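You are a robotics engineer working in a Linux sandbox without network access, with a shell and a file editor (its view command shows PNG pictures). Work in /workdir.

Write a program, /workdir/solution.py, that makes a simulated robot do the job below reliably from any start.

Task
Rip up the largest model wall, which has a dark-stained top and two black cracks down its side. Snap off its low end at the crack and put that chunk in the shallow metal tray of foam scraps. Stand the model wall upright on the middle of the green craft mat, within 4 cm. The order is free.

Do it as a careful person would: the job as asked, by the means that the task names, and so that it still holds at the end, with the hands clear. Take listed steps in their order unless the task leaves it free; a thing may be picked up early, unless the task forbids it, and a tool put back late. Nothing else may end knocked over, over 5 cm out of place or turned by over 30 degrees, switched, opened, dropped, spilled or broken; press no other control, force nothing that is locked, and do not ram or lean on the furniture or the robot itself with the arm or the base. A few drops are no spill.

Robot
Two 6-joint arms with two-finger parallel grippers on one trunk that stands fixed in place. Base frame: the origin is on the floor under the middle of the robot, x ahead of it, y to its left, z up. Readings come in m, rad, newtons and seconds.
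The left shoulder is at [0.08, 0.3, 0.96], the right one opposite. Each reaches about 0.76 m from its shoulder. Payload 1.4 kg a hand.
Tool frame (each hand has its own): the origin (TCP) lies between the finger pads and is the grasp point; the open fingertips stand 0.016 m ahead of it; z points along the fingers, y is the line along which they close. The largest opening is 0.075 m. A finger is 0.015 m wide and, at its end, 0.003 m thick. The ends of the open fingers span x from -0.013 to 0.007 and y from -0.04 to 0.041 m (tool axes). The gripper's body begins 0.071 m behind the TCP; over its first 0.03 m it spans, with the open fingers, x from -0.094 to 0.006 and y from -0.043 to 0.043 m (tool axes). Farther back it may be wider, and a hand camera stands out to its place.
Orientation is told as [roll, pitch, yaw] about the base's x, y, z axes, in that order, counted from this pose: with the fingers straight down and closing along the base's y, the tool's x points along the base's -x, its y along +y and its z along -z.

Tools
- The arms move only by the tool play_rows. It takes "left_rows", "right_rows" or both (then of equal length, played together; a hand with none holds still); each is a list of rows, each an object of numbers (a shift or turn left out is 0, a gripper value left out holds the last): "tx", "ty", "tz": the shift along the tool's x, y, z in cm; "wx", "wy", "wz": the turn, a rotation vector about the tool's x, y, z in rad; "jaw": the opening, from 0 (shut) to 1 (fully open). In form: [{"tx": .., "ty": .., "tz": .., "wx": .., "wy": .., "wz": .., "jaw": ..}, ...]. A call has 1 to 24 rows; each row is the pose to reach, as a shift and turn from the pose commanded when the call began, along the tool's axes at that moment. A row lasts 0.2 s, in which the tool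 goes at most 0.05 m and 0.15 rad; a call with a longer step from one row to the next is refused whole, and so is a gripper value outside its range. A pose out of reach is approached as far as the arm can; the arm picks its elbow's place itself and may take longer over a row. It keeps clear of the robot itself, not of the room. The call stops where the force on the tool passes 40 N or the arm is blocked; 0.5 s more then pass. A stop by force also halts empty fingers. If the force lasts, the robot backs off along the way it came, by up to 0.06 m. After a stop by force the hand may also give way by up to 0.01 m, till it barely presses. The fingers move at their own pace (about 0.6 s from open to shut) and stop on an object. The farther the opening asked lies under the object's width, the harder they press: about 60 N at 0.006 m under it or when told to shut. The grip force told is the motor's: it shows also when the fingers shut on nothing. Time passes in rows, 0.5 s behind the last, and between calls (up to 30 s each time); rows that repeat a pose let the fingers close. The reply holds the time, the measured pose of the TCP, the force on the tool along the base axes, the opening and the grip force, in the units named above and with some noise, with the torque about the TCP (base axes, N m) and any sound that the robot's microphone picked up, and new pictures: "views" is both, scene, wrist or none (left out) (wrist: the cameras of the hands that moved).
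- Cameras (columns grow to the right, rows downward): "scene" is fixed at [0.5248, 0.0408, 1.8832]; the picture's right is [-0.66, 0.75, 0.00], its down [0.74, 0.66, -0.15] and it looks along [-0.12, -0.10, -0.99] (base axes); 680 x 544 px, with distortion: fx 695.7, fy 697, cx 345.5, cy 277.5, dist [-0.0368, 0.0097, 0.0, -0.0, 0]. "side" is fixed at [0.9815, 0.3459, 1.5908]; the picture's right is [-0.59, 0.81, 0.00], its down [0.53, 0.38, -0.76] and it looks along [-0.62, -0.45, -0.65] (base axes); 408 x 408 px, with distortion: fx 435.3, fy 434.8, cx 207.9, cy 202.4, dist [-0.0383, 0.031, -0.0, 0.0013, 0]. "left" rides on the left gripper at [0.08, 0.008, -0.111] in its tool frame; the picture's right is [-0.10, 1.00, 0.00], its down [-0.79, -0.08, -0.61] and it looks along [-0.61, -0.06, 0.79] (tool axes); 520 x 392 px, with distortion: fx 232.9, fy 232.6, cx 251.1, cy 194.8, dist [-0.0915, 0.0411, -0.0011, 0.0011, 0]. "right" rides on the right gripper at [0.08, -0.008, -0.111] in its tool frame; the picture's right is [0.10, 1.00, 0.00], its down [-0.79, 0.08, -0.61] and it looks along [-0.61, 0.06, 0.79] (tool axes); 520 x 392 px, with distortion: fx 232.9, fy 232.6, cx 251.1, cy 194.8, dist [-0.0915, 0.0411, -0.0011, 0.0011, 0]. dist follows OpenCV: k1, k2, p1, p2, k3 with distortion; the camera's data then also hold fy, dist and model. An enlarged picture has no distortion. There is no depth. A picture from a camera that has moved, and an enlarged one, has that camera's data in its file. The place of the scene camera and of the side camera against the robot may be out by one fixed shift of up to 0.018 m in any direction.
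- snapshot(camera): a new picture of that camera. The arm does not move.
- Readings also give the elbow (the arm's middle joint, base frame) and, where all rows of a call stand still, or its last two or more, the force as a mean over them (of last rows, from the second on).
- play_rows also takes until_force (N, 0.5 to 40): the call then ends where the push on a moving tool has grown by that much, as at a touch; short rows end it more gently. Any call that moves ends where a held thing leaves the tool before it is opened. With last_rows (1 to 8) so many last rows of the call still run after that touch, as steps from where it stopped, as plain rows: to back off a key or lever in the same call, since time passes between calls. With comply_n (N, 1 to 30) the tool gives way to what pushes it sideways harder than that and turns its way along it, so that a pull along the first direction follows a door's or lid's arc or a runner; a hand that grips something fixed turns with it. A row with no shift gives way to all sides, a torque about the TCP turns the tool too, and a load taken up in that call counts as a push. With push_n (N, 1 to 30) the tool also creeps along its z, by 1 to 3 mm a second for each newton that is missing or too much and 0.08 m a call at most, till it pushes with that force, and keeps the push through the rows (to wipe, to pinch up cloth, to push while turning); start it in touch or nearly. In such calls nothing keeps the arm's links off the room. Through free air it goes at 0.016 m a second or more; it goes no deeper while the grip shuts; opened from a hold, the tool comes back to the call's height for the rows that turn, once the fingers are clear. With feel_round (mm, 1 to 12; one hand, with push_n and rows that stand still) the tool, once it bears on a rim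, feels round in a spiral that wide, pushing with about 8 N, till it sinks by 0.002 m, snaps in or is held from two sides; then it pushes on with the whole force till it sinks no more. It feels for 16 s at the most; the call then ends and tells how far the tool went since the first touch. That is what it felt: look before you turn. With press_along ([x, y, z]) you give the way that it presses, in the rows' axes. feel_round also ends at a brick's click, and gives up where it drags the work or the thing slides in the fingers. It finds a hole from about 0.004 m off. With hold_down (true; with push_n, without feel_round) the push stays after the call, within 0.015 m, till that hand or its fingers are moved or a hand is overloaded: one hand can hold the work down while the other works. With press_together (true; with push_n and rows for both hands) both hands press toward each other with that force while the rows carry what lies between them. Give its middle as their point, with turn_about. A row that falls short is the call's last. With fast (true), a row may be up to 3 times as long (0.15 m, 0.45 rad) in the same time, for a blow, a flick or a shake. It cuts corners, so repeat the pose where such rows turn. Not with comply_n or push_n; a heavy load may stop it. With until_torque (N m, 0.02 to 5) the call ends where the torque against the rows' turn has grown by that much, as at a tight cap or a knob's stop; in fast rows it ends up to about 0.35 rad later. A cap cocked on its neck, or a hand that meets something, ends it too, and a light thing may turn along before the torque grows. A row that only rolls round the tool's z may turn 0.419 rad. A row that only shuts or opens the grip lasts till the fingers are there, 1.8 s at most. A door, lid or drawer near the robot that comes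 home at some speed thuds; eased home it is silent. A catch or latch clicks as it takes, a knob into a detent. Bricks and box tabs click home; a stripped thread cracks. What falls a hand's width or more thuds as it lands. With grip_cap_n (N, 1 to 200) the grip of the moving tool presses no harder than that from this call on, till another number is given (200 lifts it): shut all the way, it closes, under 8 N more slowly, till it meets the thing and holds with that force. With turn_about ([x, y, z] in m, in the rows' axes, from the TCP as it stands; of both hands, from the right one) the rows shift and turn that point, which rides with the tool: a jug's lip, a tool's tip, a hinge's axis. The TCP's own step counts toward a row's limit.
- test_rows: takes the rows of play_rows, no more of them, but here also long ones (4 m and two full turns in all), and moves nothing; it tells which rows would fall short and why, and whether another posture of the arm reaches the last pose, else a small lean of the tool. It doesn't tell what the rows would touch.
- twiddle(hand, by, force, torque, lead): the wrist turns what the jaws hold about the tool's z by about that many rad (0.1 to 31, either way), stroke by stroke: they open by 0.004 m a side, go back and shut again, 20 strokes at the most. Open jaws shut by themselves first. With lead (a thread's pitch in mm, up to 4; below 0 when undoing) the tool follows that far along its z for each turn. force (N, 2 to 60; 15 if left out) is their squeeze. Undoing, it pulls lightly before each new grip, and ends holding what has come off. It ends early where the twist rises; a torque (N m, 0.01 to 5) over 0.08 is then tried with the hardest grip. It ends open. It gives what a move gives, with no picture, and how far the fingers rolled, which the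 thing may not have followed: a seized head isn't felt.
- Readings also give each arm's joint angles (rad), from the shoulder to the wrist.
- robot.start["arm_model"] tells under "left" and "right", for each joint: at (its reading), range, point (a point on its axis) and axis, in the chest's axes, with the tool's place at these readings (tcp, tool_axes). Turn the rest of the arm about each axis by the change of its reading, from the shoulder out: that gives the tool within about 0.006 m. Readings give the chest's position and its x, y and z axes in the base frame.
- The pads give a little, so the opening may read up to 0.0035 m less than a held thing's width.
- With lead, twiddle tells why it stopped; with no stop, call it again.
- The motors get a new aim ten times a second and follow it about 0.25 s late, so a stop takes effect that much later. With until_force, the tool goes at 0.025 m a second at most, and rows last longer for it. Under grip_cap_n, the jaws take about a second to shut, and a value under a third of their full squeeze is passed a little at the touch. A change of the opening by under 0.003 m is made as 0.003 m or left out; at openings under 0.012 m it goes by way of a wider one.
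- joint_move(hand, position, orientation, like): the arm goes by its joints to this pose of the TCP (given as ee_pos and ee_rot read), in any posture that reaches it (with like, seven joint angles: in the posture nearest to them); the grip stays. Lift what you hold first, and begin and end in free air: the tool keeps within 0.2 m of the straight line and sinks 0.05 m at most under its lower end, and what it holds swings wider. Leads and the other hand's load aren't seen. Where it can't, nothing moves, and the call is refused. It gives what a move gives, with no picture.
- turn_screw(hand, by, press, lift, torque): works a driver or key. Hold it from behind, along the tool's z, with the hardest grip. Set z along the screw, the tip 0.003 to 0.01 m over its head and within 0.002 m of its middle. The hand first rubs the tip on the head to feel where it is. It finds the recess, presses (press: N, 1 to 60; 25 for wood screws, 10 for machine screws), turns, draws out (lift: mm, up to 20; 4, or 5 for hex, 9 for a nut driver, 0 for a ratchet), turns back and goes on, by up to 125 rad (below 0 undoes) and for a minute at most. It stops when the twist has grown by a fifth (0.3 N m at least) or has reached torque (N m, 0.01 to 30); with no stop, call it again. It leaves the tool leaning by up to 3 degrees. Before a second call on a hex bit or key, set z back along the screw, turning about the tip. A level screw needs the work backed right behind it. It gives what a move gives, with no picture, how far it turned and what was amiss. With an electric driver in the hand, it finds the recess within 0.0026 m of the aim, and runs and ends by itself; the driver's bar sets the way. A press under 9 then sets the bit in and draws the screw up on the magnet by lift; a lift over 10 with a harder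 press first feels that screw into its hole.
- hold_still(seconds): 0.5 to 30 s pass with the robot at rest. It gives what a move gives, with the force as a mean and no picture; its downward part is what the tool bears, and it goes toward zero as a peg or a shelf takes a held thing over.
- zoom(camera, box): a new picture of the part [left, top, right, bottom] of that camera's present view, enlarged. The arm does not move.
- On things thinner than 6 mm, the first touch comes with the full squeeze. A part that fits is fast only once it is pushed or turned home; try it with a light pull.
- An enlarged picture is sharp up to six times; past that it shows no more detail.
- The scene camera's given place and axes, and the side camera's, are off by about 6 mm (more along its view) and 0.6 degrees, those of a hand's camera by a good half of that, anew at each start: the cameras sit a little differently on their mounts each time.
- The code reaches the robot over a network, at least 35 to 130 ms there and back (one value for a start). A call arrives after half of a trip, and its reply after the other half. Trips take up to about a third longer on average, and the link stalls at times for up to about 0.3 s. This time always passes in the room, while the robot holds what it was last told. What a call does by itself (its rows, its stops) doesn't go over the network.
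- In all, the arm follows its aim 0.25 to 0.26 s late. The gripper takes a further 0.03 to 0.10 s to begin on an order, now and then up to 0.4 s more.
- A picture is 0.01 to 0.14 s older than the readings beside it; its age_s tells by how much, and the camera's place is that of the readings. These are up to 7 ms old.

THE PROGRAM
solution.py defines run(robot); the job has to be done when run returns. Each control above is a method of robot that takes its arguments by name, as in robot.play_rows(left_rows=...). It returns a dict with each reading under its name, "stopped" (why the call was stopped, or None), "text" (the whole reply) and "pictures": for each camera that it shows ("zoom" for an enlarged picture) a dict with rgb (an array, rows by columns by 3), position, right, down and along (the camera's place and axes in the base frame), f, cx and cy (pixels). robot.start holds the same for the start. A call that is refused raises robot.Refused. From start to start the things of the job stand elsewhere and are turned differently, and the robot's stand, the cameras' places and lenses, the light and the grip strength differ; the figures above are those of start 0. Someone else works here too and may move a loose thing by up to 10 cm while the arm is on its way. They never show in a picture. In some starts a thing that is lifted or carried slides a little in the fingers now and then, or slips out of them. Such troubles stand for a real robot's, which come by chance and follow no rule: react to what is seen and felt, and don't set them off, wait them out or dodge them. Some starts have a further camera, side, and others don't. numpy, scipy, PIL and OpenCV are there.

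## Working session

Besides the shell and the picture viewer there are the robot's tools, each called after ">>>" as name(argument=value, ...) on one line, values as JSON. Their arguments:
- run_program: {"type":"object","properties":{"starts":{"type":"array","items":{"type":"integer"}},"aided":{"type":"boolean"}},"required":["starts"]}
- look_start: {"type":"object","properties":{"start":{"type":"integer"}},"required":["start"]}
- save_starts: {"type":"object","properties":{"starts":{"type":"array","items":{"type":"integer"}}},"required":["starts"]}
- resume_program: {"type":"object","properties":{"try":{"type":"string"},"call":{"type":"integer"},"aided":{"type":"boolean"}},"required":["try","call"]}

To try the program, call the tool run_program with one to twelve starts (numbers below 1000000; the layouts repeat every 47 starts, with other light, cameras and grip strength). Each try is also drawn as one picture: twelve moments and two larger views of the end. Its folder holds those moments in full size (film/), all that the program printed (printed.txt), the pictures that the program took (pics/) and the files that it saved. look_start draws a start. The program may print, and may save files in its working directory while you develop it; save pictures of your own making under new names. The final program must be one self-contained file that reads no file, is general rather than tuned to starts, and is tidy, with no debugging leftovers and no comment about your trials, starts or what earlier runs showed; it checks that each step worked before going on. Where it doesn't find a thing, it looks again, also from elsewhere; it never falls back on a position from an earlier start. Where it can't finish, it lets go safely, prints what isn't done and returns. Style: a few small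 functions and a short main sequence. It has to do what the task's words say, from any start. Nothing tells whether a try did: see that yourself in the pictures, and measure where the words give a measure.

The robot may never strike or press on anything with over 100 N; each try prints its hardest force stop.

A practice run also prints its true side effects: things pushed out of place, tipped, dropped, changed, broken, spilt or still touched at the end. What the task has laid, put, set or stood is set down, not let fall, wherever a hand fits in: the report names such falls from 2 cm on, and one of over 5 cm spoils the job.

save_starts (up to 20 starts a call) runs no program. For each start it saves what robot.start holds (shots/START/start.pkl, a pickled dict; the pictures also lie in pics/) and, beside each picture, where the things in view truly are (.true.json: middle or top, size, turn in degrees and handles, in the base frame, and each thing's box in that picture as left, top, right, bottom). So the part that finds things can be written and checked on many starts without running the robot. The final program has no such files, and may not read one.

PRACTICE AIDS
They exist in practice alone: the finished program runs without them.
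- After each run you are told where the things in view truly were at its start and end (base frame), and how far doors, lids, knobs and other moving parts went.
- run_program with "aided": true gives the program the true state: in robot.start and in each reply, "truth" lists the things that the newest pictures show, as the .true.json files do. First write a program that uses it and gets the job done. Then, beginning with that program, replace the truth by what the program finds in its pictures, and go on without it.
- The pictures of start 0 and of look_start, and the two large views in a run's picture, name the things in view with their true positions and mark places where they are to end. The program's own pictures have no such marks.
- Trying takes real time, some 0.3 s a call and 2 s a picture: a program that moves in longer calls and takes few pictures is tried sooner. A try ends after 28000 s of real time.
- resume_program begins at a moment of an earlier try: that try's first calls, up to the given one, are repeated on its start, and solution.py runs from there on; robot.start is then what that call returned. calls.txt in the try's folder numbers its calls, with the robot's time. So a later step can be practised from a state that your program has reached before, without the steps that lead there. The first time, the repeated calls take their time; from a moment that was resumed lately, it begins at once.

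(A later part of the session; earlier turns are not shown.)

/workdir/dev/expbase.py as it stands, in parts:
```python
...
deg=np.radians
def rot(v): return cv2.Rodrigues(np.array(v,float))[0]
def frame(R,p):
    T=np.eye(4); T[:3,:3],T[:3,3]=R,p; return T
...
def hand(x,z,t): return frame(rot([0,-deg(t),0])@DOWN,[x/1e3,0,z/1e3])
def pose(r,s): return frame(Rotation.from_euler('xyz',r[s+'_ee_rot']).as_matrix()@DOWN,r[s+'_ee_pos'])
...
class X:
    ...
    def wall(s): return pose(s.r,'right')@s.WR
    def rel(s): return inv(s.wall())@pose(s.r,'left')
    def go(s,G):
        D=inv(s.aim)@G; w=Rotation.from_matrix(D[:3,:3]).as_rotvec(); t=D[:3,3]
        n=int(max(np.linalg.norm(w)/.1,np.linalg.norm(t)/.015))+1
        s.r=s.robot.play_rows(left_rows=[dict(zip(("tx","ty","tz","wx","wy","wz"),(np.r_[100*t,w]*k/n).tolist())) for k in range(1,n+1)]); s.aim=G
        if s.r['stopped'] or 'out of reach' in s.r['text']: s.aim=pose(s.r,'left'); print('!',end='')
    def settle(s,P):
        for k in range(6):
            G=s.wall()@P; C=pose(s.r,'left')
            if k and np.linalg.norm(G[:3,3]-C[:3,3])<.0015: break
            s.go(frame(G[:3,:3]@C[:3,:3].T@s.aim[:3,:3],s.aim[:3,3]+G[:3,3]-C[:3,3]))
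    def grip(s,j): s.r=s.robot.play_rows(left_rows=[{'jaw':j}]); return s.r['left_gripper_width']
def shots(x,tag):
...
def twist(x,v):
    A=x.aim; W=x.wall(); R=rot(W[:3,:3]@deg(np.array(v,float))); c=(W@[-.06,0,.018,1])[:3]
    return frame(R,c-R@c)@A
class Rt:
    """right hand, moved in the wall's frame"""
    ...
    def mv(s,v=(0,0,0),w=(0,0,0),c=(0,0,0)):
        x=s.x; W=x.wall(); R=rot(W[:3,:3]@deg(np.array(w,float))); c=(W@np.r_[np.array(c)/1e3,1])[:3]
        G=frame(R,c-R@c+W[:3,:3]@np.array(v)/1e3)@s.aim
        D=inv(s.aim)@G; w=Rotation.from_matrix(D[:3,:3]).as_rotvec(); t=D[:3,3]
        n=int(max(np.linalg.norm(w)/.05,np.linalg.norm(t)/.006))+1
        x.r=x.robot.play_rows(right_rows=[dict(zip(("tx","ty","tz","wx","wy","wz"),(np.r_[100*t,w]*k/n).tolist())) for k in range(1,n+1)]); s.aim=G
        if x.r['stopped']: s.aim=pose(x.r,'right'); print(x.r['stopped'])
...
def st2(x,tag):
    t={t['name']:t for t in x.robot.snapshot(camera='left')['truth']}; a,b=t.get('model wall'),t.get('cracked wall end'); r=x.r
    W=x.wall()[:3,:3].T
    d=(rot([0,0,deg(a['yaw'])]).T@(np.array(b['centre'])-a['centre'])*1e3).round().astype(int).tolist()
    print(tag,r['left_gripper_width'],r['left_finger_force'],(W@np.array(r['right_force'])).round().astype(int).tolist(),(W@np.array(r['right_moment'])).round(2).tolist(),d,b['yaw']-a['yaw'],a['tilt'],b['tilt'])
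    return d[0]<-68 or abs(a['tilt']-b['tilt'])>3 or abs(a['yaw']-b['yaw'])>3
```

>>> resume_program(try="011_start7", call=77, aided=true)

```text
start 7: the program ran to its end; ended at 138 s after 63 calls; force stops 0; side effects: wall is still touched; picture: runs/035_start7/film.png
truly, at the start (base frame, m): cracked wall end middle [0.607, -0.113, 0.88], turned -168.0 degrees; scrap tray middle [0.585, 0.242, 0.871], turned 6.0 degrees; model wall middle [0.544, -0.125, 0.895], turned -168.0 degrees; middle of the craft mat top [0.662, -0.154, 0.863], turned 90.0 degrees; dryer heat switch middle [0.581, -0.324, 0.902], slid to 0.01 (shut 0.0, open 0.02); red paint brush middle [0.459, -0.132, 0.867], turned 91.0 degrees; black paint bottle middle [0.5, 0.35, 0.909], turned 65.0 degrees; lid middle [0.5, 0.35, 0.953], turned 65.0 degrees; white paint bottle middle [0.508, 0.408, 0.909], turned 77.0 degrees; lid middle [0.508, 0.408, 0.953], turned 77.0 degrees; foam offcut middle [0.549, 0.248, 0.869], turned -84.0 degrees; grey paint bottle middle [0.5, 0.466, 0.909], turned 89.0 degrees; hair dryer middle [0.637, -0.369, 0.9], turned 6.0 degrees; lid middle [0.5, 0.466, 0.953], turned 89.0 degrees; foam offcut middle [0.557, 0.219, 0.869], turned -84.0 degrees; umber paint bottle middle [0.508, 0.524, 0.909], turned 101.0 degrees
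truly, at the end (base frame, m): cracked wall end middle [0.496, 0.023, 0.901], turned -87.0 degrees; scrap tray middle [0.585, 0.242, 0.871], turned 6.0 degrees; model wall middle [0.499, -0.042, 0.916], turned -87.0 degrees; middle of the craft mat top [0.662, -0.154, 0.863], turned 90.0 degrees; long palette middle [0.543, 0.084, 0.864], turned 90.0 degrees; red paint brush middle [0.459, -0.132, 0.867], turned 91.0 degrees; foam offcut middle [0.48, 0.132, 0.861], turned 140.0 degrees; square palette middle [0.598, 0.012, 0.864], turned 90.0 degrees; rinse tin middle [0.678, 0.065, 0.901], turned 90.0 degrees; craft mat middle [0.662, -0.154, 0.861], turned 90.0 degrees; foam offcut middle [0.557, 0.219, 0.869], turned -84.0 degrees; foam offcut middle [0.549, 0.248, 0.869], turned -84.0 degrees; foam offcut middle [0.626, 0.235, 0.869], turned -84.0 degrees; dryer heat switch middle [0.581, -0.324, 0.902], slid to 0.01 (shut 0.0, open 0.02); blue mop brush middle [0.786, -0.11, 0.868], turned 94.0 degrees; black paint bottle middle [0.5, 0.35, 0.909], turned 65.0 degrees
truly, parts that move: dryer heat switch slides from 0 (shut) to 20 (open) mm: 10 at the start, 10 to 10 on the way, 10 at the end
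pinch 4 0.0374 5.1 [2, -4, -1] [0.08, -0.03, -0.03] [-64, 1, -15] 0.0 0 0
 yaw 0.0378 5.9 [2, -5, -2] [-0.2, 0.09, 0.08] [-64, 0, -16] 1.0 1 1
 yaw 0.0382 4.2 [1, -4, -3] [-0.04, -0.02, -0.01] [-64, 0, -17] 0.0 1 1
 pull 0.0371 5.9 [1, -5, -3] [-0.05, -0.1, -0.2] [-64, 0, -15] 0.0 1 1
 pull 0.0374 7.9 [-1, -6, -4] [-0.02, -0.19, -0.29] [-64, 0, -15] 0.0 1 0
 pull 0.0374 5.0 [-2, -5, -4] [0.1, -0.13, -0.2] [-65, 1, -13] 0.0 2 2
pinch 9 0.0374 7.4 [1, -4, -3] [0.02, -0.05, -0.07] [-64, 0, -16] -1.0 1 1
 yaw 0.0374 6.9 [0, -5, -2] [-0.24, 0.03, 0.07] [-64, 0, -16] 0.0 1 0
 yaw 0.0378 8.5 [1, -4, -3] [-0.16, 0.05, 0.16] [-64, 0, -15] 0.0 1 1
 pull 0.0371 11.5 [0, -5, -2] [-0.06, -0.05, -0.29] [-65, 0, -14] 0.0 1 1
 pull 0.0374 12.5 [-1, -5, -3] [-0.05, -0.09, -0.37] [-65, 0, -14] 0.0 1 1
 pull 0.0374 10.8 [-4, -6, -3] [-0.07, -0.06, -0.36] [-65, 1, -13] 0.0 2 2
pinch 18 0.0371 16.6 [2, -5, -2] [-0.0, 0.12, -0.02] [-64, 0, -15] 0.0 1 1
 yaw 0.0367 15.4 [2, -3, -3] [-0.21, 0.17, 0.18] [-64, 0, -15] 0.0 0 0
 yaw 0.0371 17.5 [2, -3, -3] [-0.26, 0.01, 0.41] [-65, 0, -15] 0.0 0 0
 pull 0.0364 16.6 [0, -5, -2] [-0.2, -0.11, -0.41] [-64, 0, -15] -1.0 1 1
 pull 0.0367 16.7 [-2, -6, -3] [-0.09, -0.09, -0.42] [-64, 0, -14] -1.0 1 1
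 pull 0.0367 18.0 [-4, -6, -3] [-0.07, -0.07, -0.48] [-65, 0, -13] 0.0 2 2
```

```bash
cd /workdir && cat >> dev/expbase.py <<'EOF'
def both(x,r,vl,vr):
    W=x.wall()[:3,:3]; rows={}
    for side,o,v in (('left',x,vl),('right',r,vr)):
        t=o.aim[:3,:3].T@W@np.array(v)/10
        rows[side+'_rows']=[dict(zip(('tx','ty','tz'),(t*k/2).tolist())) for k in (1,2)]
        o.aim=frame(np.eye(3),W@np.array(v)/1e3)@o.aim
    x.r=x.robot.play_rows(**rows)
    if x.r['stopped']: print(x.r['stopped'][:90]); x.aim=pose(x.r,'left'); r.aim=pose(x.r,'right')
EOF
cat dev/expbase.py > solution.py && cat >> solution.py <<'EOF'

def run(robot):
    x=X(robot,hand(-80,21,45)); x.grip(.7)
    x.settle(hand(-100,35,45)); r=Rt(x); r.mv((0,0,25))
    x.settle(hand(-78.5,22,45)); x.grip(0); st2(x,'pinch')
    for k in range(10):
        both(x,r,(-14,0,0),(14,0,0))
        print((x.wall()[:3,:3].T@x.r['left_force']).round(),end=' ')
        if st2(x,'pull') or x.r['left_gripper_width']<.03 or x.r['stopped']: return
        m=(x.r['left_moment'][2]-x.r['right_moment'][2])/2
        if abs(m)>.25: x.go(twist(x,(0,0,m*8)))
EOF
```

```text
(no output)
```

>>> resume_program(try="011_start7", call=77, aided=true)

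```text
start 7: the program ran to its end; ended at 115 s after 37 calls; force stops 1, the hardest at 40 N; side effects: wall is still touched; wall/end is still touched; picture: runs/036_start7/film.png
truly, at the start (base frame, m): cracked wall end middle [0.607, -0.113, 0.88], turned -168.0 degrees; scrap tray middle [0.585, 0.242, 0.871], turned 6.0 degrees; model wall middle [0.544, -0.125, 0.895], turned -168.0 degrees; middle of the craft mat top [0.662, -0.154, 0.863], turned 90.0 degrees; dryer heat switch middle [0.581, -0.324, 0.902], slid to 0.01 (shut 0.0, open 0.02); red paint brush middle [0.459, -0.132, 0.867], turned 91.0 degrees; black paint bottle middle [0.5, 0.35, 0.909], turned 65.0 degrees; lid middle [0.5, 0.35, 0.953], turned 65.0 degrees; white paint bottle middle [0.508, 0.408, 0.909], turned 77.0 degrees; lid middle [0.508, 0.408, 0.953], turned 77.0 degrees; foam offcut middle [0.549, 0.248, 0.869], turned -84.0 degrees; grey paint bottle middle [0.5, 0.466, 0.909], turned 89.0 degrees; hair dryer middle [0.637, -0.369, 0.9], turned 6.0 degrees; lid middle [0.5, 0.466, 0.953], turned 89.0 degrees; foam offcut middle [0.557, 0.219, 0.869], turned -84.0 degrees; umber paint bottle middle [0.508, 0.524, 0.909], turned 101.0 degrees
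truly, at the end (base frame, m): cracked wall end middle [0.452, 0.038, 0.983], turned -72.0 degrees; scrap tray middle [0.585, 0.242, 0.871], turned 6.0 degrees; model wall middle [0.471, -0.025, 0.973], turned -72.0 degrees; middle of the craft mat top [0.662, -0.154, 0.863], turned 90.0 degrees; red paint brush middle [0.459, -0.132, 0.867], turned 91.0 degrees; long palette middle [0.543, 0.084, 0.864], turned 90.0 degrees; square palette middle [0.598, 0.012, 0.864], turned 90.0 degrees; foam offcut middle [0.557, 0.219, 0.869], turned -84.0 degrees; rinse tin middle [0.678, 0.065, 0.901], turned 90.0 degrees; craft mat middle [0.662, -0.154, 0.861], turned 90.0 degrees; foam offcut middle [0.549, 0.248, 0.869], turned -84.0 degrees; foam offcut middle [0.626, 0.235, 0.869], turned -84.0 degrees; lid middle [0.5, 0.35, 0.953], turned 65.0 degrees; dryer heat switch middle [0.581, -0.324, 0.902], slid to 0.01 (shut 0.0, open 0.02); black paint bottle middle [0.5, 0.35, 0.909], turned 65.0 degrees; blue mop brush middle [0.786, -0.11, 0.868], turned 94.0 degrees
truly, parts that move: dryer heat switch slides from 0 (shut) to 20 (open) mm: 10 at the start, 10 to 10 on the way, 10 at the end
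pinch 0.0364 56.0 [1, -5, -2] [0.0, -0.05, 0.02] [-64, -1, -15] 1.0 0 0
[ 5.  8. -0.] pull 0.0364 55.9 [-5, 1, 0] [0.06, -0.23, -0.49] [-64, 0, -15] -1.0 0 0
[8. 7. 1.] pull 0.0364 55.7 [-9, 10, 1] [-0.0, -0.41, -0.43] [-65, 0, -14] 0.0 1 1
[11.  6. -0.] pull 0.036 54.0 [-11, 8, 1] [-0.17, -0.28, -0.54] [-64, -1, -13] 0.0 2 2
[14.  4.  2.] pull 0.036 54.1 [-14, 3, -2] [-0.01, -0.3, -0.61] [-65, 0, -10] -1.0 5 4
[17.  5.  1.] pull 0.036 53.6 [-16, 5, -2] [0.03, -0.29, -0.62] [-67, 0, -7] -1.0 8 7
[20.  4.  2.] pull 0.036 53.4 [-19, -3, -4] [0.11, -0.24, -0.52] [-66, 0, -3] -1.0 11 10
[23.  2.  4.] pull 0.036 53.7 [-22, -3, -4] [0.14, -0.28, -0.41] [-66, 1, 0] 0.0 13 13
[29.  3.  5.] pull 0.036 53.6 [-27, 1, -4] [0.22, -0.51, -0.39] [-67, 1, 2] 0.0 15 15
[33.  1.  6.] pull 0.036 53.6 [-31, 2, -6] [0.3, -0.57, -0.37] [-66, 2, 4] 0.0 18 17
stopped in row 2 (left hand): the force on the tool passed its limit at 40 N (the readings
[ 1. -1. -0.] pull 0.036 53.3 [-3, -2, -1] [0.19, 0.42, 0.06] [-66, 1, 10] 0.0 23 23
```

```bash
cd /workdir && cat dev/expbase.py > solution.py && cat >> solution.py <<'EOF'

def run(robot):
    x=X(robot,hand(-80,21,45)); x.grip(.7)
    x.settle(hand(-100,35,45)); r=Rt(x); r.mv((0,0,25))
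    x.settle(hand(-72,22,45)); x.grip(0); st2(x,'pinch'); A=x.aim
    for k in range(9):
        x.go(twist(x,(0,0,3.5))); R=x.rel()
        print('%.0f %.0f'%(np.degrees(np.arctan2(-R[0,1],R[1,1])),R[0,3]*1e3),end=' ')
        if st2(x,'yaw') or x.r['left_gripper_width']<.03 or x.r['stopped']: return
EOF
```

```text
(no output)
```

>>> resume_program(try="011_start7", call=77, aided=true)

```text
start 7: the program ran to its end; ended at 108 s after 30 calls; force stops 0; side effects: wall is still touched; wall/end is still touched; picture: runs/037_start7/film.png
truly, at the start (base frame, m): cracked wall end middle [0.607, -0.113, 0.88], turned -168.0 degrees; scrap tray middle [0.585, 0.242, 0.871], turned 6.0 degrees; model wall middle [0.544, -0.125, 0.895], turned -168.0 degrees; middle of the craft mat top [0.662, -0.154, 0.863], turned 90.0 degrees; dryer heat switch middle [0.581, -0.324, 0.902], slid to 0.01 (shut 0.0, open 0.02); red paint brush middle [0.459, -0.132, 0.867], turned 91.0 degrees; black paint bottle middle [0.5, 0.35, 0.909], turned 65.0 degrees; lid middle [0.5, 0.35, 0.953], turned 65.0 degrees; white paint bottle middle [0.508, 0.408, 0.909], turned 77.0 degrees; lid middle [0.508, 0.408, 0.953], turned 77.0 degrees; foam offcut middle [0.549, 0.248, 0.869], turned -84.0 degrees; grey paint bottle middle [0.5, 0.466, 0.909], turned 89.0 degrees; hair dryer middle [0.637, -0.369, 0.9], turned 6.0 degrees; lid middle [0.5, 0.466, 0.953], turned 89.0 degrees; foam offcut middle [0.557, 0.219, 0.869], turned -84.0 degrees; umber paint bottle middle [0.508, 0.524, 0.909], turned 101.0 degrees
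truly, at the end (base frame, m): cracked wall end middle [0.481, 0.009, 0.89], turned -79.0 degrees; scrap tray middle [0.585, 0.242, 0.871], turned 6.0 degrees; model wall middle [0.492, -0.053, 0.909], turned -80.0 degrees; middle of the craft mat top [0.662, -0.154, 0.863], turned 90.0 degrees; red paint brush middle [0.459, -0.132, 0.867], turned 91.0 degrees; long palette middle [0.543, 0.084, 0.864], turned 90.0 degrees; square palette middle [0.598, 0.012, 0.864], turned 90.0 degrees; craft mat middle [0.662, -0.154, 0.861], turned 90.0 degrees; rinse tin middle [0.678, 0.065, 0.901], turned 90.0 degrees; foam offcut middle [0.557, 0.219, 0.869], turned -84.0 degrees; foam offcut middle [0.549, 0.248, 0.869], turned -84.0 degrees; dryer heat switch middle [0.581, -0.324, 0.902], slid to 0.01 (shut 0.0, open 0.02); foam offcut middle [0.626, 0.235, 0.869], turned -84.0 degrees; blue mop brush middle [0.786, -0.11, 0.868], turned 94.0 degrees; black paint bottle middle [0.5, 0.35, 0.909], turned 65.0 degrees; lid middle [0.5, 0.35, 0.953], turned 65.0 degrees
truly, parts that move: dryer heat switch slides from 0 (shut) to 20 (open) mm: 10 at the start, 10 to 10 on the way, 10 at the end
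pinch 0.0367 55.1 [1, -4, -2] [-0.21, 0.1, -0.03] [-63, 0, -19] 0.0 3 3
1 -70 yaw 0.0364 54.9 [2, -4, -3] [-0.12, 0.01, 0.37] [-63, 0, -19] 0.0 4 4
2 -71 yaw 0.0364 54.7 [3, -3, -2] [-0.27, 0.08, 0.61] [-63, 1, -20] 0.0 4 4
4 -71 yaw 0.0364 54.0 [4, -3, -2] [-0.31, 0.13, 0.92] [-63, 0, -20] 1.0 4 4
5 -72 yaw 0.0364 54.3 [3, -3, -2] [-0.29, -0.0, 0.99] [-63, -1, -19] 1.0 4 4
7 -71 yaw 0.0364 54.4 [5, -3, -1] [-0.33, 0.02, 1.39] [-63, 0, -19] 0.0 4 4
8 -72 yaw 0.0367 56.0 [5, -2, -1] [-0.43, -0.24, 1.72] [-63, 0, -20] 1.0 4 5
10 -71 yaw 0.0371 55.3 [5, -3, -1] [-0.29, -0.24, 1.87] [-64, 0, -19] 1.0 4 5
12 -71 yaw 0.0378 55.7 [4, -2, -2] [-0.31, -0.28, 2.05] [-64, 0, -19] 1.0 4 5
14 -70 yaw 0.0382 56.4 [5, -3, -1] [-0.26, -0.23, 2.17] [-63, 0, -19] 1.0 4 5
```

```bash
cd /workdir && cat dev/expbase.py > solution.py && cat >> solution.py <<'EOF'

def run(robot):
    x=X(robot,hand(-83,25,45)); x.grip(.7)
    x.settle(hand(-100,35,45)); r=Rt(x); r.mv((0,0,60))
    x.settle(hand(-78,22,45)); x.grip(0); st2(x,'pinch')
    for sg in (1,-1):
        A,B=x.aim,r.aim
        for k in range(6):
            both(x,r,(0,0,sg*15),(0,0,-sg*15))
            print((x.wall()[:3,:3].T@x.r['left_force']).round(),end=' ')
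            if st2(x,'shear') or x.r['left_gripper_width']<.03 or x.r['stopped']: return
        for k in range(3): both(x,r,(0,0,-sg*30),(0,0,sg*30))
        x.go(twist(x,(0,0,6)))
        if st2(x,' probe'): return
        x.go(A)
EOF
```

```text
(no output)
```

>>> resume_program(try="025_start0", call=91, aided=true)

```text
start 0: the program ran to its end; ended at 105 s after 33 calls; force stops 0; side effects: wall is still touched; wall/end is still touched; picture: runs/038_start0/film.png
truly, at the start (base frame, m): cracked wall end middle [0.461, -0.107, 0.881], turned -20.0 degrees; scrap tray middle [0.518, 0.143, 0.871], turned 83.0 degrees; model wall middle [0.521, -0.131, 0.896], turned -20.0 degrees; middle of the craft mat top [0.612, -0.254, 0.863], turned 90.0 degrees; red paint brush middle [0.409, -0.232, 0.867], turned 91.0 degrees; black paint bottle middle [0.45, 0.25, 0.909], turned 65.0 degrees; white paint bottle middle [0.458, 0.308, 0.909], turned 77.0 degrees; grey paint bottle middle [0.45, 0.366, 0.909], turned 89.0 degrees; lid middle [0.45, 0.25, 0.953], turned 65.0 degrees; lid middle [0.458, 0.308, 0.953], turned 77.0 degrees; lid middle [0.45, 0.366, 0.953], turned 89.0 degrees; umber paint bottle middle [0.458, 0.424, 0.909], turned 101.0 degrees; lid middle [0.458, 0.424, 0.953], turned 101.0 degrees; ochre paint bottle middle [0.45, 0.482, 0.909], turned 113.0 degrees; lid middle [0.45, 0.482, 0.953], turned 113.0 degrees; foam offcut middle [0.534, 0.181, 0.869], turned -7.0 degrees
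truly, at the end (base frame, m): cracked wall end middle [0.452, -0.079, 0.91], turned -81.0 degrees; scrap tray middle [0.518, 0.143, 0.871], turned 83.0 degrees; model wall middle [0.449, -0.153, 0.942], turned -86.0 degrees; middle of the craft mat top [0.612, -0.254, 0.863], turned 90.0 degrees; long palette middle [0.493, -0.016, 0.864], turned 90.0 degrees; red paint brush middle [0.409, -0.232, 0.867], turned 91.0 degrees; square palette middle [0.548, -0.089, 0.864], turned 90.0 degrees; rinse tin middle [0.628, -0.035, 0.901], turned 90.0 degrees; foam offcut middle [0.504, 0.109, 0.869], turned -7.0 degrees; craft mat middle [0.612, -0.254, 0.861], turned 90.0 degrees; foam offcut middle [0.534, 0.111, 0.869], turned -7.0 degrees; dryer heat switch middle [0.531, -0.424, 0.902], slid to 0.01 (shut 0.0, open 0.02); foam offcut middle [0.534, 0.181, 0.869], turned -7.0 degrees; blue mop brush middle [0.736, -0.21, 0.868], turned 94.0 degrees; dryer speed switch middle [0.537, -0.476, 0.91], slid to 0.0 (shut 0.0, open 0.02); black paint bottle middle [0.45, 0.25, 0.909], turned 65.0 degrees
truly, parts that move: dryer heat switch slides from 0 (shut) to 20 (open) mm: 10 at the start, 10 to 10 on the way, 10 at the end; dryer speed switch slides from 0 (shut) to 20 (open) mm: 0 at the start, 0 to 0 on the way, 0 at the end
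pinch 0.036 60.1 [2, 1, -4] [-0.0, 0.12, 0.04] [-63, 2, -18] 0.0 6 6
[-2. -3. -3.] shear 0.036 60.0 [1, 4, 1] [-0.17, 0.1, 0.08] [-64, 1, -17] 0.0 5 5
[-3. -3. -6.] shear 0.036 59.8 [-1, -1, 4] [-0.32, 0.18, -0.01] [-65, 1, -13] 0.0 5 5
[-4. -7. -9.] shear 0.036 59.7 [0, 2, 9] [-0.71, 0.33, 0.11] [-65, 0, -10] 0.0 6 6
[ -8. -13. -13.] shear 0.036 59.6 [1, -1, 10] [-0.65, 0.68, 0.04] [-66, 1, -5] 0.0 10 9
[ -7. -11. -15.] shear 0.036 60.5 [-1, 1, 13] [-0.87, 0.52, -0.04] [-66, 0, 0] 0.0 14 14
[ -3.  -6. -14.] shear 0.036 59.9 [-1, 0, 11] [-0.71, 0.59, -0.05] [-61, 1, 24] 0.0 34 34
 probe 0.0357 58.9 [0, 1, -3] [0.01, -0.11, -0.0] [-74, 8, -32] 5.0 21 24
```

```bash
cd /workdir && cat runs/038_start0/calls.txt | tail -22 | tr '\n' ';'; cat dev/expbase.py > solution.py && cat >> solution.py <<'EOF'

def run(robot):
    x=X(robot,hand(-83,25,45)); x.grip(.7)
    x.settle(hand(-100,35,45)); r=Rt(x); r.mv((0,0,90))
    x.settle(hand(-78,22,45)); x.grip(0); st2(x,'pinch')
    for k in range(8):
        both(x,r,(0,0,-10),(0,0,12))
        print((x.wall()[:3,:3].T@x.r['left_force']).round(),(x.wall()[:3,:3].T@x.r['left_moment']).round(2)[1],end=' ')
        if st2(x,'shear') or x.r['left_gripper_width']<.03 or x.r['stopped']: return
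EOF
```

```text
103 91.0 s play_rows;104 91.8 s play_rows;105 92.6 s play_rows;106 94.2 s play_rows;107 94.2 s snapshot;108 95.3 s play_rows;109 95.4 s snapshot;110 96.4 s play_rows;111 96.5 s snapshot;112 97.5 s play_rows;113 97.6 s snapshot;114 98.6 s play_rows;115 98.7 s snapshot;116 99.7 s play_rows;117 99.8 s snapshot;118 100.9 s play_rows;119 101.0 s snapshot;120 102.0 s play_rows;121 103.0 s play_rows;122 104.0 s play_rows;123 105.0 s play_rows;124 105.1 s snapshot;
```

>>> resume_program(try="025_start0", call=91, aided=true)

```text
start 0: the program ran to its end; ended at 104 s after 31 calls; force stops 0; side effects: wall is still touched; wall/end is still touched; picture: runs/039_start0/film.png
truly, at the start (base frame, m): cracked wall end middle [0.461, -0.107, 0.881], turned -20.0 degrees; scrap tray middle [0.518, 0.143, 0.871], turned 83.0 degrees; model wall middle [0.521, -0.131, 0.896], turned -20.0 degrees; middle of the craft mat top [0.612, -0.254, 0.863], turned 90.0 degrees; red paint brush middle [0.409, -0.232, 0.867], turned 91.0 degrees; black paint bottle middle [0.45, 0.25, 0.909], turned 65.0 degrees; white paint bottle middle [0.458, 0.308, 0.909], turned 77.0 degrees; grey paint bottle middle [0.45, 0.366, 0.909], turned 89.0 degrees; lid middle [0.45, 0.25, 0.953], turned 65.0 degrees; lid middle [0.458, 0.308, 0.953], turned 77.0 degrees; lid middle [0.45, 0.366, 0.953], turned 89.0 degrees; umber paint bottle middle [0.458, 0.424, 0.909], turned 101.0 degrees; lid middle [0.458, 0.424, 0.953], turned 101.0 degrees; ochre paint bottle middle [0.45, 0.482, 0.909], turned 113.0 degrees; lid middle [0.45, 0.482, 0.953], turned 113.0 degrees; foam offcut middle [0.534, 0.181, 0.869], turned -7.0 degrees
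truly, at the end (base frame, m): cracked wall end middle [0.475, -0.123, 0.984], turned -92.0 degrees; scrap tray middle [0.518, 0.143, 0.871], turned 83.0 degrees; model wall middle [0.471, -0.177, 1.021], turned -92.0 degrees; middle of the craft mat top [0.612, -0.254, 0.863], turned 90.0 degrees; square palette middle [0.548, -0.089, 0.864], turned 90.0 degrees; long palette middle [0.493, -0.016, 0.864], turned 90.0 degrees; red paint brush middle [0.409, -0.232, 0.867], turned 91.0 degrees; rinse tin middle [0.628, -0.035, 0.901], turned 90.0 degrees; craft mat middle [0.612, -0.254, 0.861], turned 90.0 degrees; foam offcut middle [0.504, 0.109, 0.869], turned -7.0 degrees; foam offcut middle [0.534, 0.111, 0.869], turned -7.0 degrees; dryer heat switch middle [0.531, -0.424, 0.902], slid to 0.01 (shut 0.0, open 0.02); blue mop brush middle [0.736, -0.21, 0.868], turned 94.0 degrees; dryer speed switch middle [0.537, -0.476, 0.91], slid to 0.0 (shut 0.0, open 0.02); foam offcut middle [0.534, 0.181, 0.869], turned -7.0 degrees; awl middle [0.786, -0.089, 0.871], turned -99.0 degrees
truly, parts that move: dryer heat switch slides from 0 (shut) to 20 (open) mm: 10 at the start, 10 to 10 on the way, 10 at the end; dryer speed switch slides from 0 (shut) to 20 (open) mm: 0 at the start, 0 to 0 on the way, 0 at the end
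pinch 0.036 59.6 [0, 0, -2] [0.01, 0.15, -0.02] [-64, 1, -16] 0.0 5 5
[2. 2. 4.] -0.01 shear 0.036 60.0 [-2, -5, -7] [0.13, -0.08, -0.2] [-64, 1, -18] 0.0 6 6
[3. 3. 5.] -0.26 shear 0.036 60.2 [-1, 0, -6] [0.34, -0.28, -0.26] [-63, 1, -20] 0.0 7 8
[4. 4. 7.] -0.16 shear 0.036 59.9 [0, -5, -9] [0.24, -0.35, -0.18] [-62, 1, -23] 0.0 9 10
[ 4.  4. 10.] -0.29 shear 0.036 60.1 [0, -9, -14] [0.6, -0.3, -0.12] [-61, 2, -25] 0.0 12 12
[ 4.  3. 11.] -0.36 shear 0.036 59.9 [0, -8, -13] [0.61, -0.32, -0.24] [-60, 2, -27] 0.0 14 14
[ 0.  2. 12.] -0.37 shear 0.036 60.2 [1, -9, -17] [0.85, -0.37, -0.15] [-60, 2, -30] 0.0 16 16
[-0.  1. 14.] -0.44 shear 0.036 60.1 [0, -8, -17] [0.92, -0.61, -0.22] [-58, 2, -31] -1.0 18 18
[-1. -1. 16.] -0.58 shear 0.036 60.3 [1, -14, -22] [1.15, -0.47, -0.18] [-54, 2, -37] 0.0 24 24
```

```bash
cd /workdir && cat dev/expbase.py > solution.py && cat >> solution.py <<'EOF'

def run(robot):
    x=X.__new__(X); x.robot=robot; x.r=robot.play_rows(left_rows=[{}]); x.aim=pose(x.r,'left')
    x.WR=inv(pose(x.r,'right'))@frame(rot([0,0,deg(-87)]),[0,0,0]); r=Rt(x)
    st2(x,'now'); shots(x,'a')
    x.go(twist(x,(0,0,0)))
    for k in range(9):
        both(x,r,(0,0,-12),(0,0,12))
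        print((x.wall()[:3,:3].T@x.r['left_force']).round(),(x.wall()[:3,:3].T@x.r['left_moment']).round(2)[1],end=' ')
        if st2(x,'back') or x.r['left_gripper_width']<.03 or x.r['stopped']: break
    shots(x,'b')
EOF
```

```text
(no output)
```

>>> resume_program(try="038_start0", call=118, aided=true)

```text
start 0: the program ran to its end; ended at 113 s after 31 calls; force stops 0; side effects: wall is still touched; wall/end is still touched; picture: runs/040_start0/film.png
truly, at the start (base frame, m): cracked wall end middle [0.461, -0.107, 0.881], turned -20.0 degrees; scrap tray middle [0.518, 0.143, 0.871], turned 83.0 degrees; model wall middle [0.521, -0.131, 0.896], turned -20.0 degrees; middle of the craft mat top [0.612, -0.254, 0.863], turned 90.0 degrees; red paint brush middle [0.409, -0.232, 0.867], turned 91.0 degrees; black paint bottle middle [0.45, 0.25, 0.909], turned 65.0 degrees; white paint bottle middle [0.458, 0.308, 0.909], turned 77.0 degrees; grey paint bottle middle [0.45, 0.366, 0.909], turned 89.0 degrees; lid middle [0.45, 0.25, 0.953], turned 65.0 degrees; lid middle [0.458, 0.308, 0.953], turned 77.0 degrees; lid middle [0.45, 0.366, 0.953], turned 89.0 degrees; umber paint bottle middle [0.458, 0.424, 0.909], turned 101.0 degrees; lid middle [0.458, 0.424, 0.953], turned 101.0 degrees; ochre paint bottle middle [0.45, 0.482, 0.909], turned 113.0 degrees; lid middle [0.45, 0.482, 0.953], turned 113.0 degrees; foam offcut middle [0.534, 0.181, 0.869], turned -7.0 degrees
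truly, at the end (base frame, m): cracked wall end middle [0.459, -0.085, 0.927], turned -84.0 degrees; scrap tray middle [0.518, 0.143, 0.871], turned 83.0 degrees; model wall middle [0.461, -0.151, 0.92], turned -88.0 degrees; middle of the craft mat top [0.612, -0.254, 0.863], turned 90.0 degrees; red paint brush middle [0.409, -0.232, 0.867], turned 91.0 degrees; long palette middle [0.493, -0.016, 0.864], turned 90.0 degrees; square palette middle [0.548, -0.089, 0.864], turned 90.0 degrees; rinse tin middle [0.628, -0.035, 0.901], turned 90.0 degrees; craft mat middle [0.612, -0.254, 0.861], turned 90.0 degrees; foam offcut middle [0.504, 0.109, 0.869], turned -7.0 degrees; foam offcut middle [0.534, 0.111, 0.869], turned -7.0 degrees; dryer heat switch middle [0.531, -0.424, 0.902], slid to 0.01 (shut 0.0, open 0.02); foam offcut middle [0.534, 0.181, 0.869], turned -7.0 degrees; blue mop brush middle [0.736, -0.21, 0.868], turned 94.0 degrees; dryer speed switch middle [0.537, -0.476, 0.91], slid to 0.0 (shut 0.0, open 0.02); lid middle [0.45, 0.25, 0.953], turned 65.0 degrees
truly, parts that move: dryer heat switch slides from 0 (shut) to 20 (open) mm: 10 at the start, 10 to 10 on the way, 10 at the end; dryer speed switch slides from 0 (shut) to 20 (open) mm: 0 at the start, 0 to 0 on the way, 0 at the end
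now 0.036 60.0 [0, -1, 12] [-0.72, 0.69, 0.15] [-63, 3, 22] -1.0 33 33
a [ 74.3 445.9 959.8] 0.036 [([0.456, -0.116, 0.922], -84.0, 33), ([0.452, -0.053, 0.944], -85.0, 33)]
[ 4. 10. -5.] 0.43 back 0.036 60.0 [0, -4, 7] [-0.52, 0.73, 0.26] [-62, 3, 21] -1.0 33 32
[ 7. 13. -4.] 0.29 back 0.036 60.1 [2, -4, 4] [-0.1, 0.65, 0.18] [-63, 2, 20] 0.0 31 30
[ 3.  9. -4.] 0.19 back 0.036 59.0 [3, -2, 1] [0.01, 0.49, 0.29] [-64, 2, 17] 0.0 28 29
[ 3. 10. -2.] 0.13 back 0.036 59.3 [3, 0, -1] [0.06, 0.42, 0.24] [-65, 2, 14] 1.0 25 27
[1. 8. 1.] -0.05 back 0.0357 58.8 [4, -1, -3] [0.03, 0.33, 0.14] [-66, 1, 12] 2.0 23 24
[-0.  8.  2.] -0.15 back 0.0357 58.7 [4, -1, -6] [0.15, 0.39, 0.3] [-66, 0, 10] 3.0 20 22
[-4.  3.  4.] -0.16 back 0.036 59.1 [5, -2, -7] [0.23, 0.21, 0.29] [-66, 0, 7] 4.0 18 19
b [ 84.2 443.4 956.7] 0.036 [([0.461, -0.151, 0.92], -88.0, 18), ([0.459, -0.085, 0.927], -84.0, 19)]
```

```bash
cd /workdir && sed -n 20,33p runs/025_start0/calls.txt | tr '\n' ';'; cp runs/031_start0/solution.py solution.py; tail -4 solution.py
```

```text
20 19.8 s snapshot;21 23.9 s play_rows;22 24.0 s snapshot;23 24.1 s snapshot;24 26.3 s play_rows;25 26.4 s snapshot;26 26.5 s snapshot;27 28.3 s play_rows;28 28.4 s snapshot;29 29.9 s play_rows;30 30.0 s snapshot;31 34.7 s play_rows;32 34.8 s snapshot;33 36.6 s play_rows;    r=robot.play_rows(left_rows=[{'jaw':0}],grip_cap_n=5); tr(robot,'left','grip',r)
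    r=robot.play_rows(left_rows=[{'jaw':0}]*3,grip_cap_n=200); tr(robot,'left','grip',r); print(r['left_finger_force'])
    for v,w in (([0,0,25],(0,-6,0)),([0,0,-25],(0,0,0)),([0,0,-15],(0,0,0)),([0,-20,0],(0,0,0)),([0,30,0],(0,0,0)),([0,0,60],(0,0,0))):
        r=mv(v,w); tr(robot,'left',str(v),r)
```

>>> resume_program(try="025_start0", call=28, aided=true)

```text
start 0: the program ran to its end; ended at 42 s after 17 calls; force stops 0; side effects: wall is still touched; picture: runs/041_start0/film.png
truly, at the start (base frame, m): cracked wall end middle [0.461, -0.107, 0.881], turned -20.0 degrees; scrap tray middle [0.518, 0.143, 0.871], turned 83.0 degrees; model wall middle [0.521, -0.131, 0.896], turned -20.0 degrees; middle of the craft mat top [0.612, -0.254, 0.863], turned 90.0 degrees; red paint brush middle [0.409, -0.232, 0.867], turned 91.0 degrees; black paint bottle middle [0.45, 0.25, 0.909], turned 65.0 degrees; white paint bottle middle [0.458, 0.308, 0.909], turned 77.0 degrees; grey paint bottle middle [0.45, 0.366, 0.909], turned 89.0 degrees; lid middle [0.45, 0.25, 0.953], turned 65.0 degrees; lid middle [0.458, 0.308, 0.953], turned 77.0 degrees; lid middle [0.45, 0.366, 0.953], turned 89.0 degrees; umber paint bottle middle [0.458, 0.424, 0.909], turned 101.0 degrees; lid middle [0.458, 0.424, 0.953], turned 101.0 degrees; ochre paint bottle middle [0.45, 0.482, 0.909], turned 113.0 degrees; lid middle [0.45, 0.482, 0.953], turned 113.0 degrees; foam offcut middle [0.534, 0.181, 0.869], turned -7.0 degrees
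truly, at the end (base frame, m): cracked wall end middle [0.46, -0.106, 0.88], turned -21.0 degrees; scrap tray middle [0.518, 0.143, 0.871], turned 83.0 degrees; model wall middle [0.523, -0.129, 0.917], turned -21.0 degrees; middle of the craft mat top [0.612, -0.254, 0.863], turned 90.0 degrees; square palette middle [0.547, -0.087, 0.864], turned 90.0 degrees; long palette middle [0.493, -0.016, 0.864], turned 90.0 degrees; rinse tin middle [0.628, -0.035, 0.901], turned 90.0 degrees; craft mat middle [0.612, -0.254, 0.861], turned 90.0 degrees; red paint brush middle [0.409, -0.232, 0.867], turned 91.0 degrees; blue mop brush middle [0.736, -0.21, 0.868], turned 94.0 degrees; foam offcut middle [0.504, 0.109, 0.869], turned -7.0 degrees; foam offcut middle [0.534, 0.111, 0.869], turned -7.0 degrees; dryer heat switch middle [0.531, -0.424, 0.902], slid to 0.01 (shut 0.0, open 0.02); awl middle [0.786, -0.089, 0.871], turned -99.0 degrees; dryer speed switch middle [0.537, -0.476, 0.91], slid to 0.0 (shut 0.0, open 0.02); foam offcut middle [0.534, 0.181, 0.869], turned -7.0 degrees
truly, parts that move: dryer heat switch slides from 0 (shut) to 20 (open) mm: 10 at the start, 10 to 10 on the way, 10 at the end; dryer speed switch slides from 0 (shut) to 20 (open) mm: 0 at the start, 0 to 0 on the way, 0 at the end
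now [-65, 2, -15] -20.0 0.0 4 4 0.863 0.863 [-5.3, 5.6, -0.8] 0.0749
grip [-64, 0, -16] -21.0 0.0 2 2 0.863 0.863 [-3.2, 3.7, -0.9] 0.0367
grip [-64, 0, -16] -21.0 0.0 2 2 0.863 0.863 [-4.4, 3.4, 0.7] 0.036
56.9
[0, 0, 25] [-63, 0, -20] -21.0 0.0 5 4 0.864 0.863 [5.1, -5.0, 0.2] 0.036
[0, 0, -25] [-64, 1, -18] -21.0 0.0 3 0 0.863 0.863 [3.3, -3.2, 1.5] 0.036
[0, 0, -15] [-67, 1, -17] -21.0 0.0 2 0 0.863 0.863 [0.5, -1.7, 4.3] 0.036
[0, -20, 0] [-71, 10, -17] -20.0 -1.0 2 0 0.863 0.863 [-5.6, 8.2, 2.2] 0.036
[0, 30, 0] [-70, 8, -18] -22.0 1.0 3 0 0.863 0.863 [4.0, -7.7, 4.6] 0.036
[0, 0, 60] [-67, -1, -36] -21.0 0.0 3 0 0.881 0.863 [0.5, -0.6, -3.4] 0.036
```

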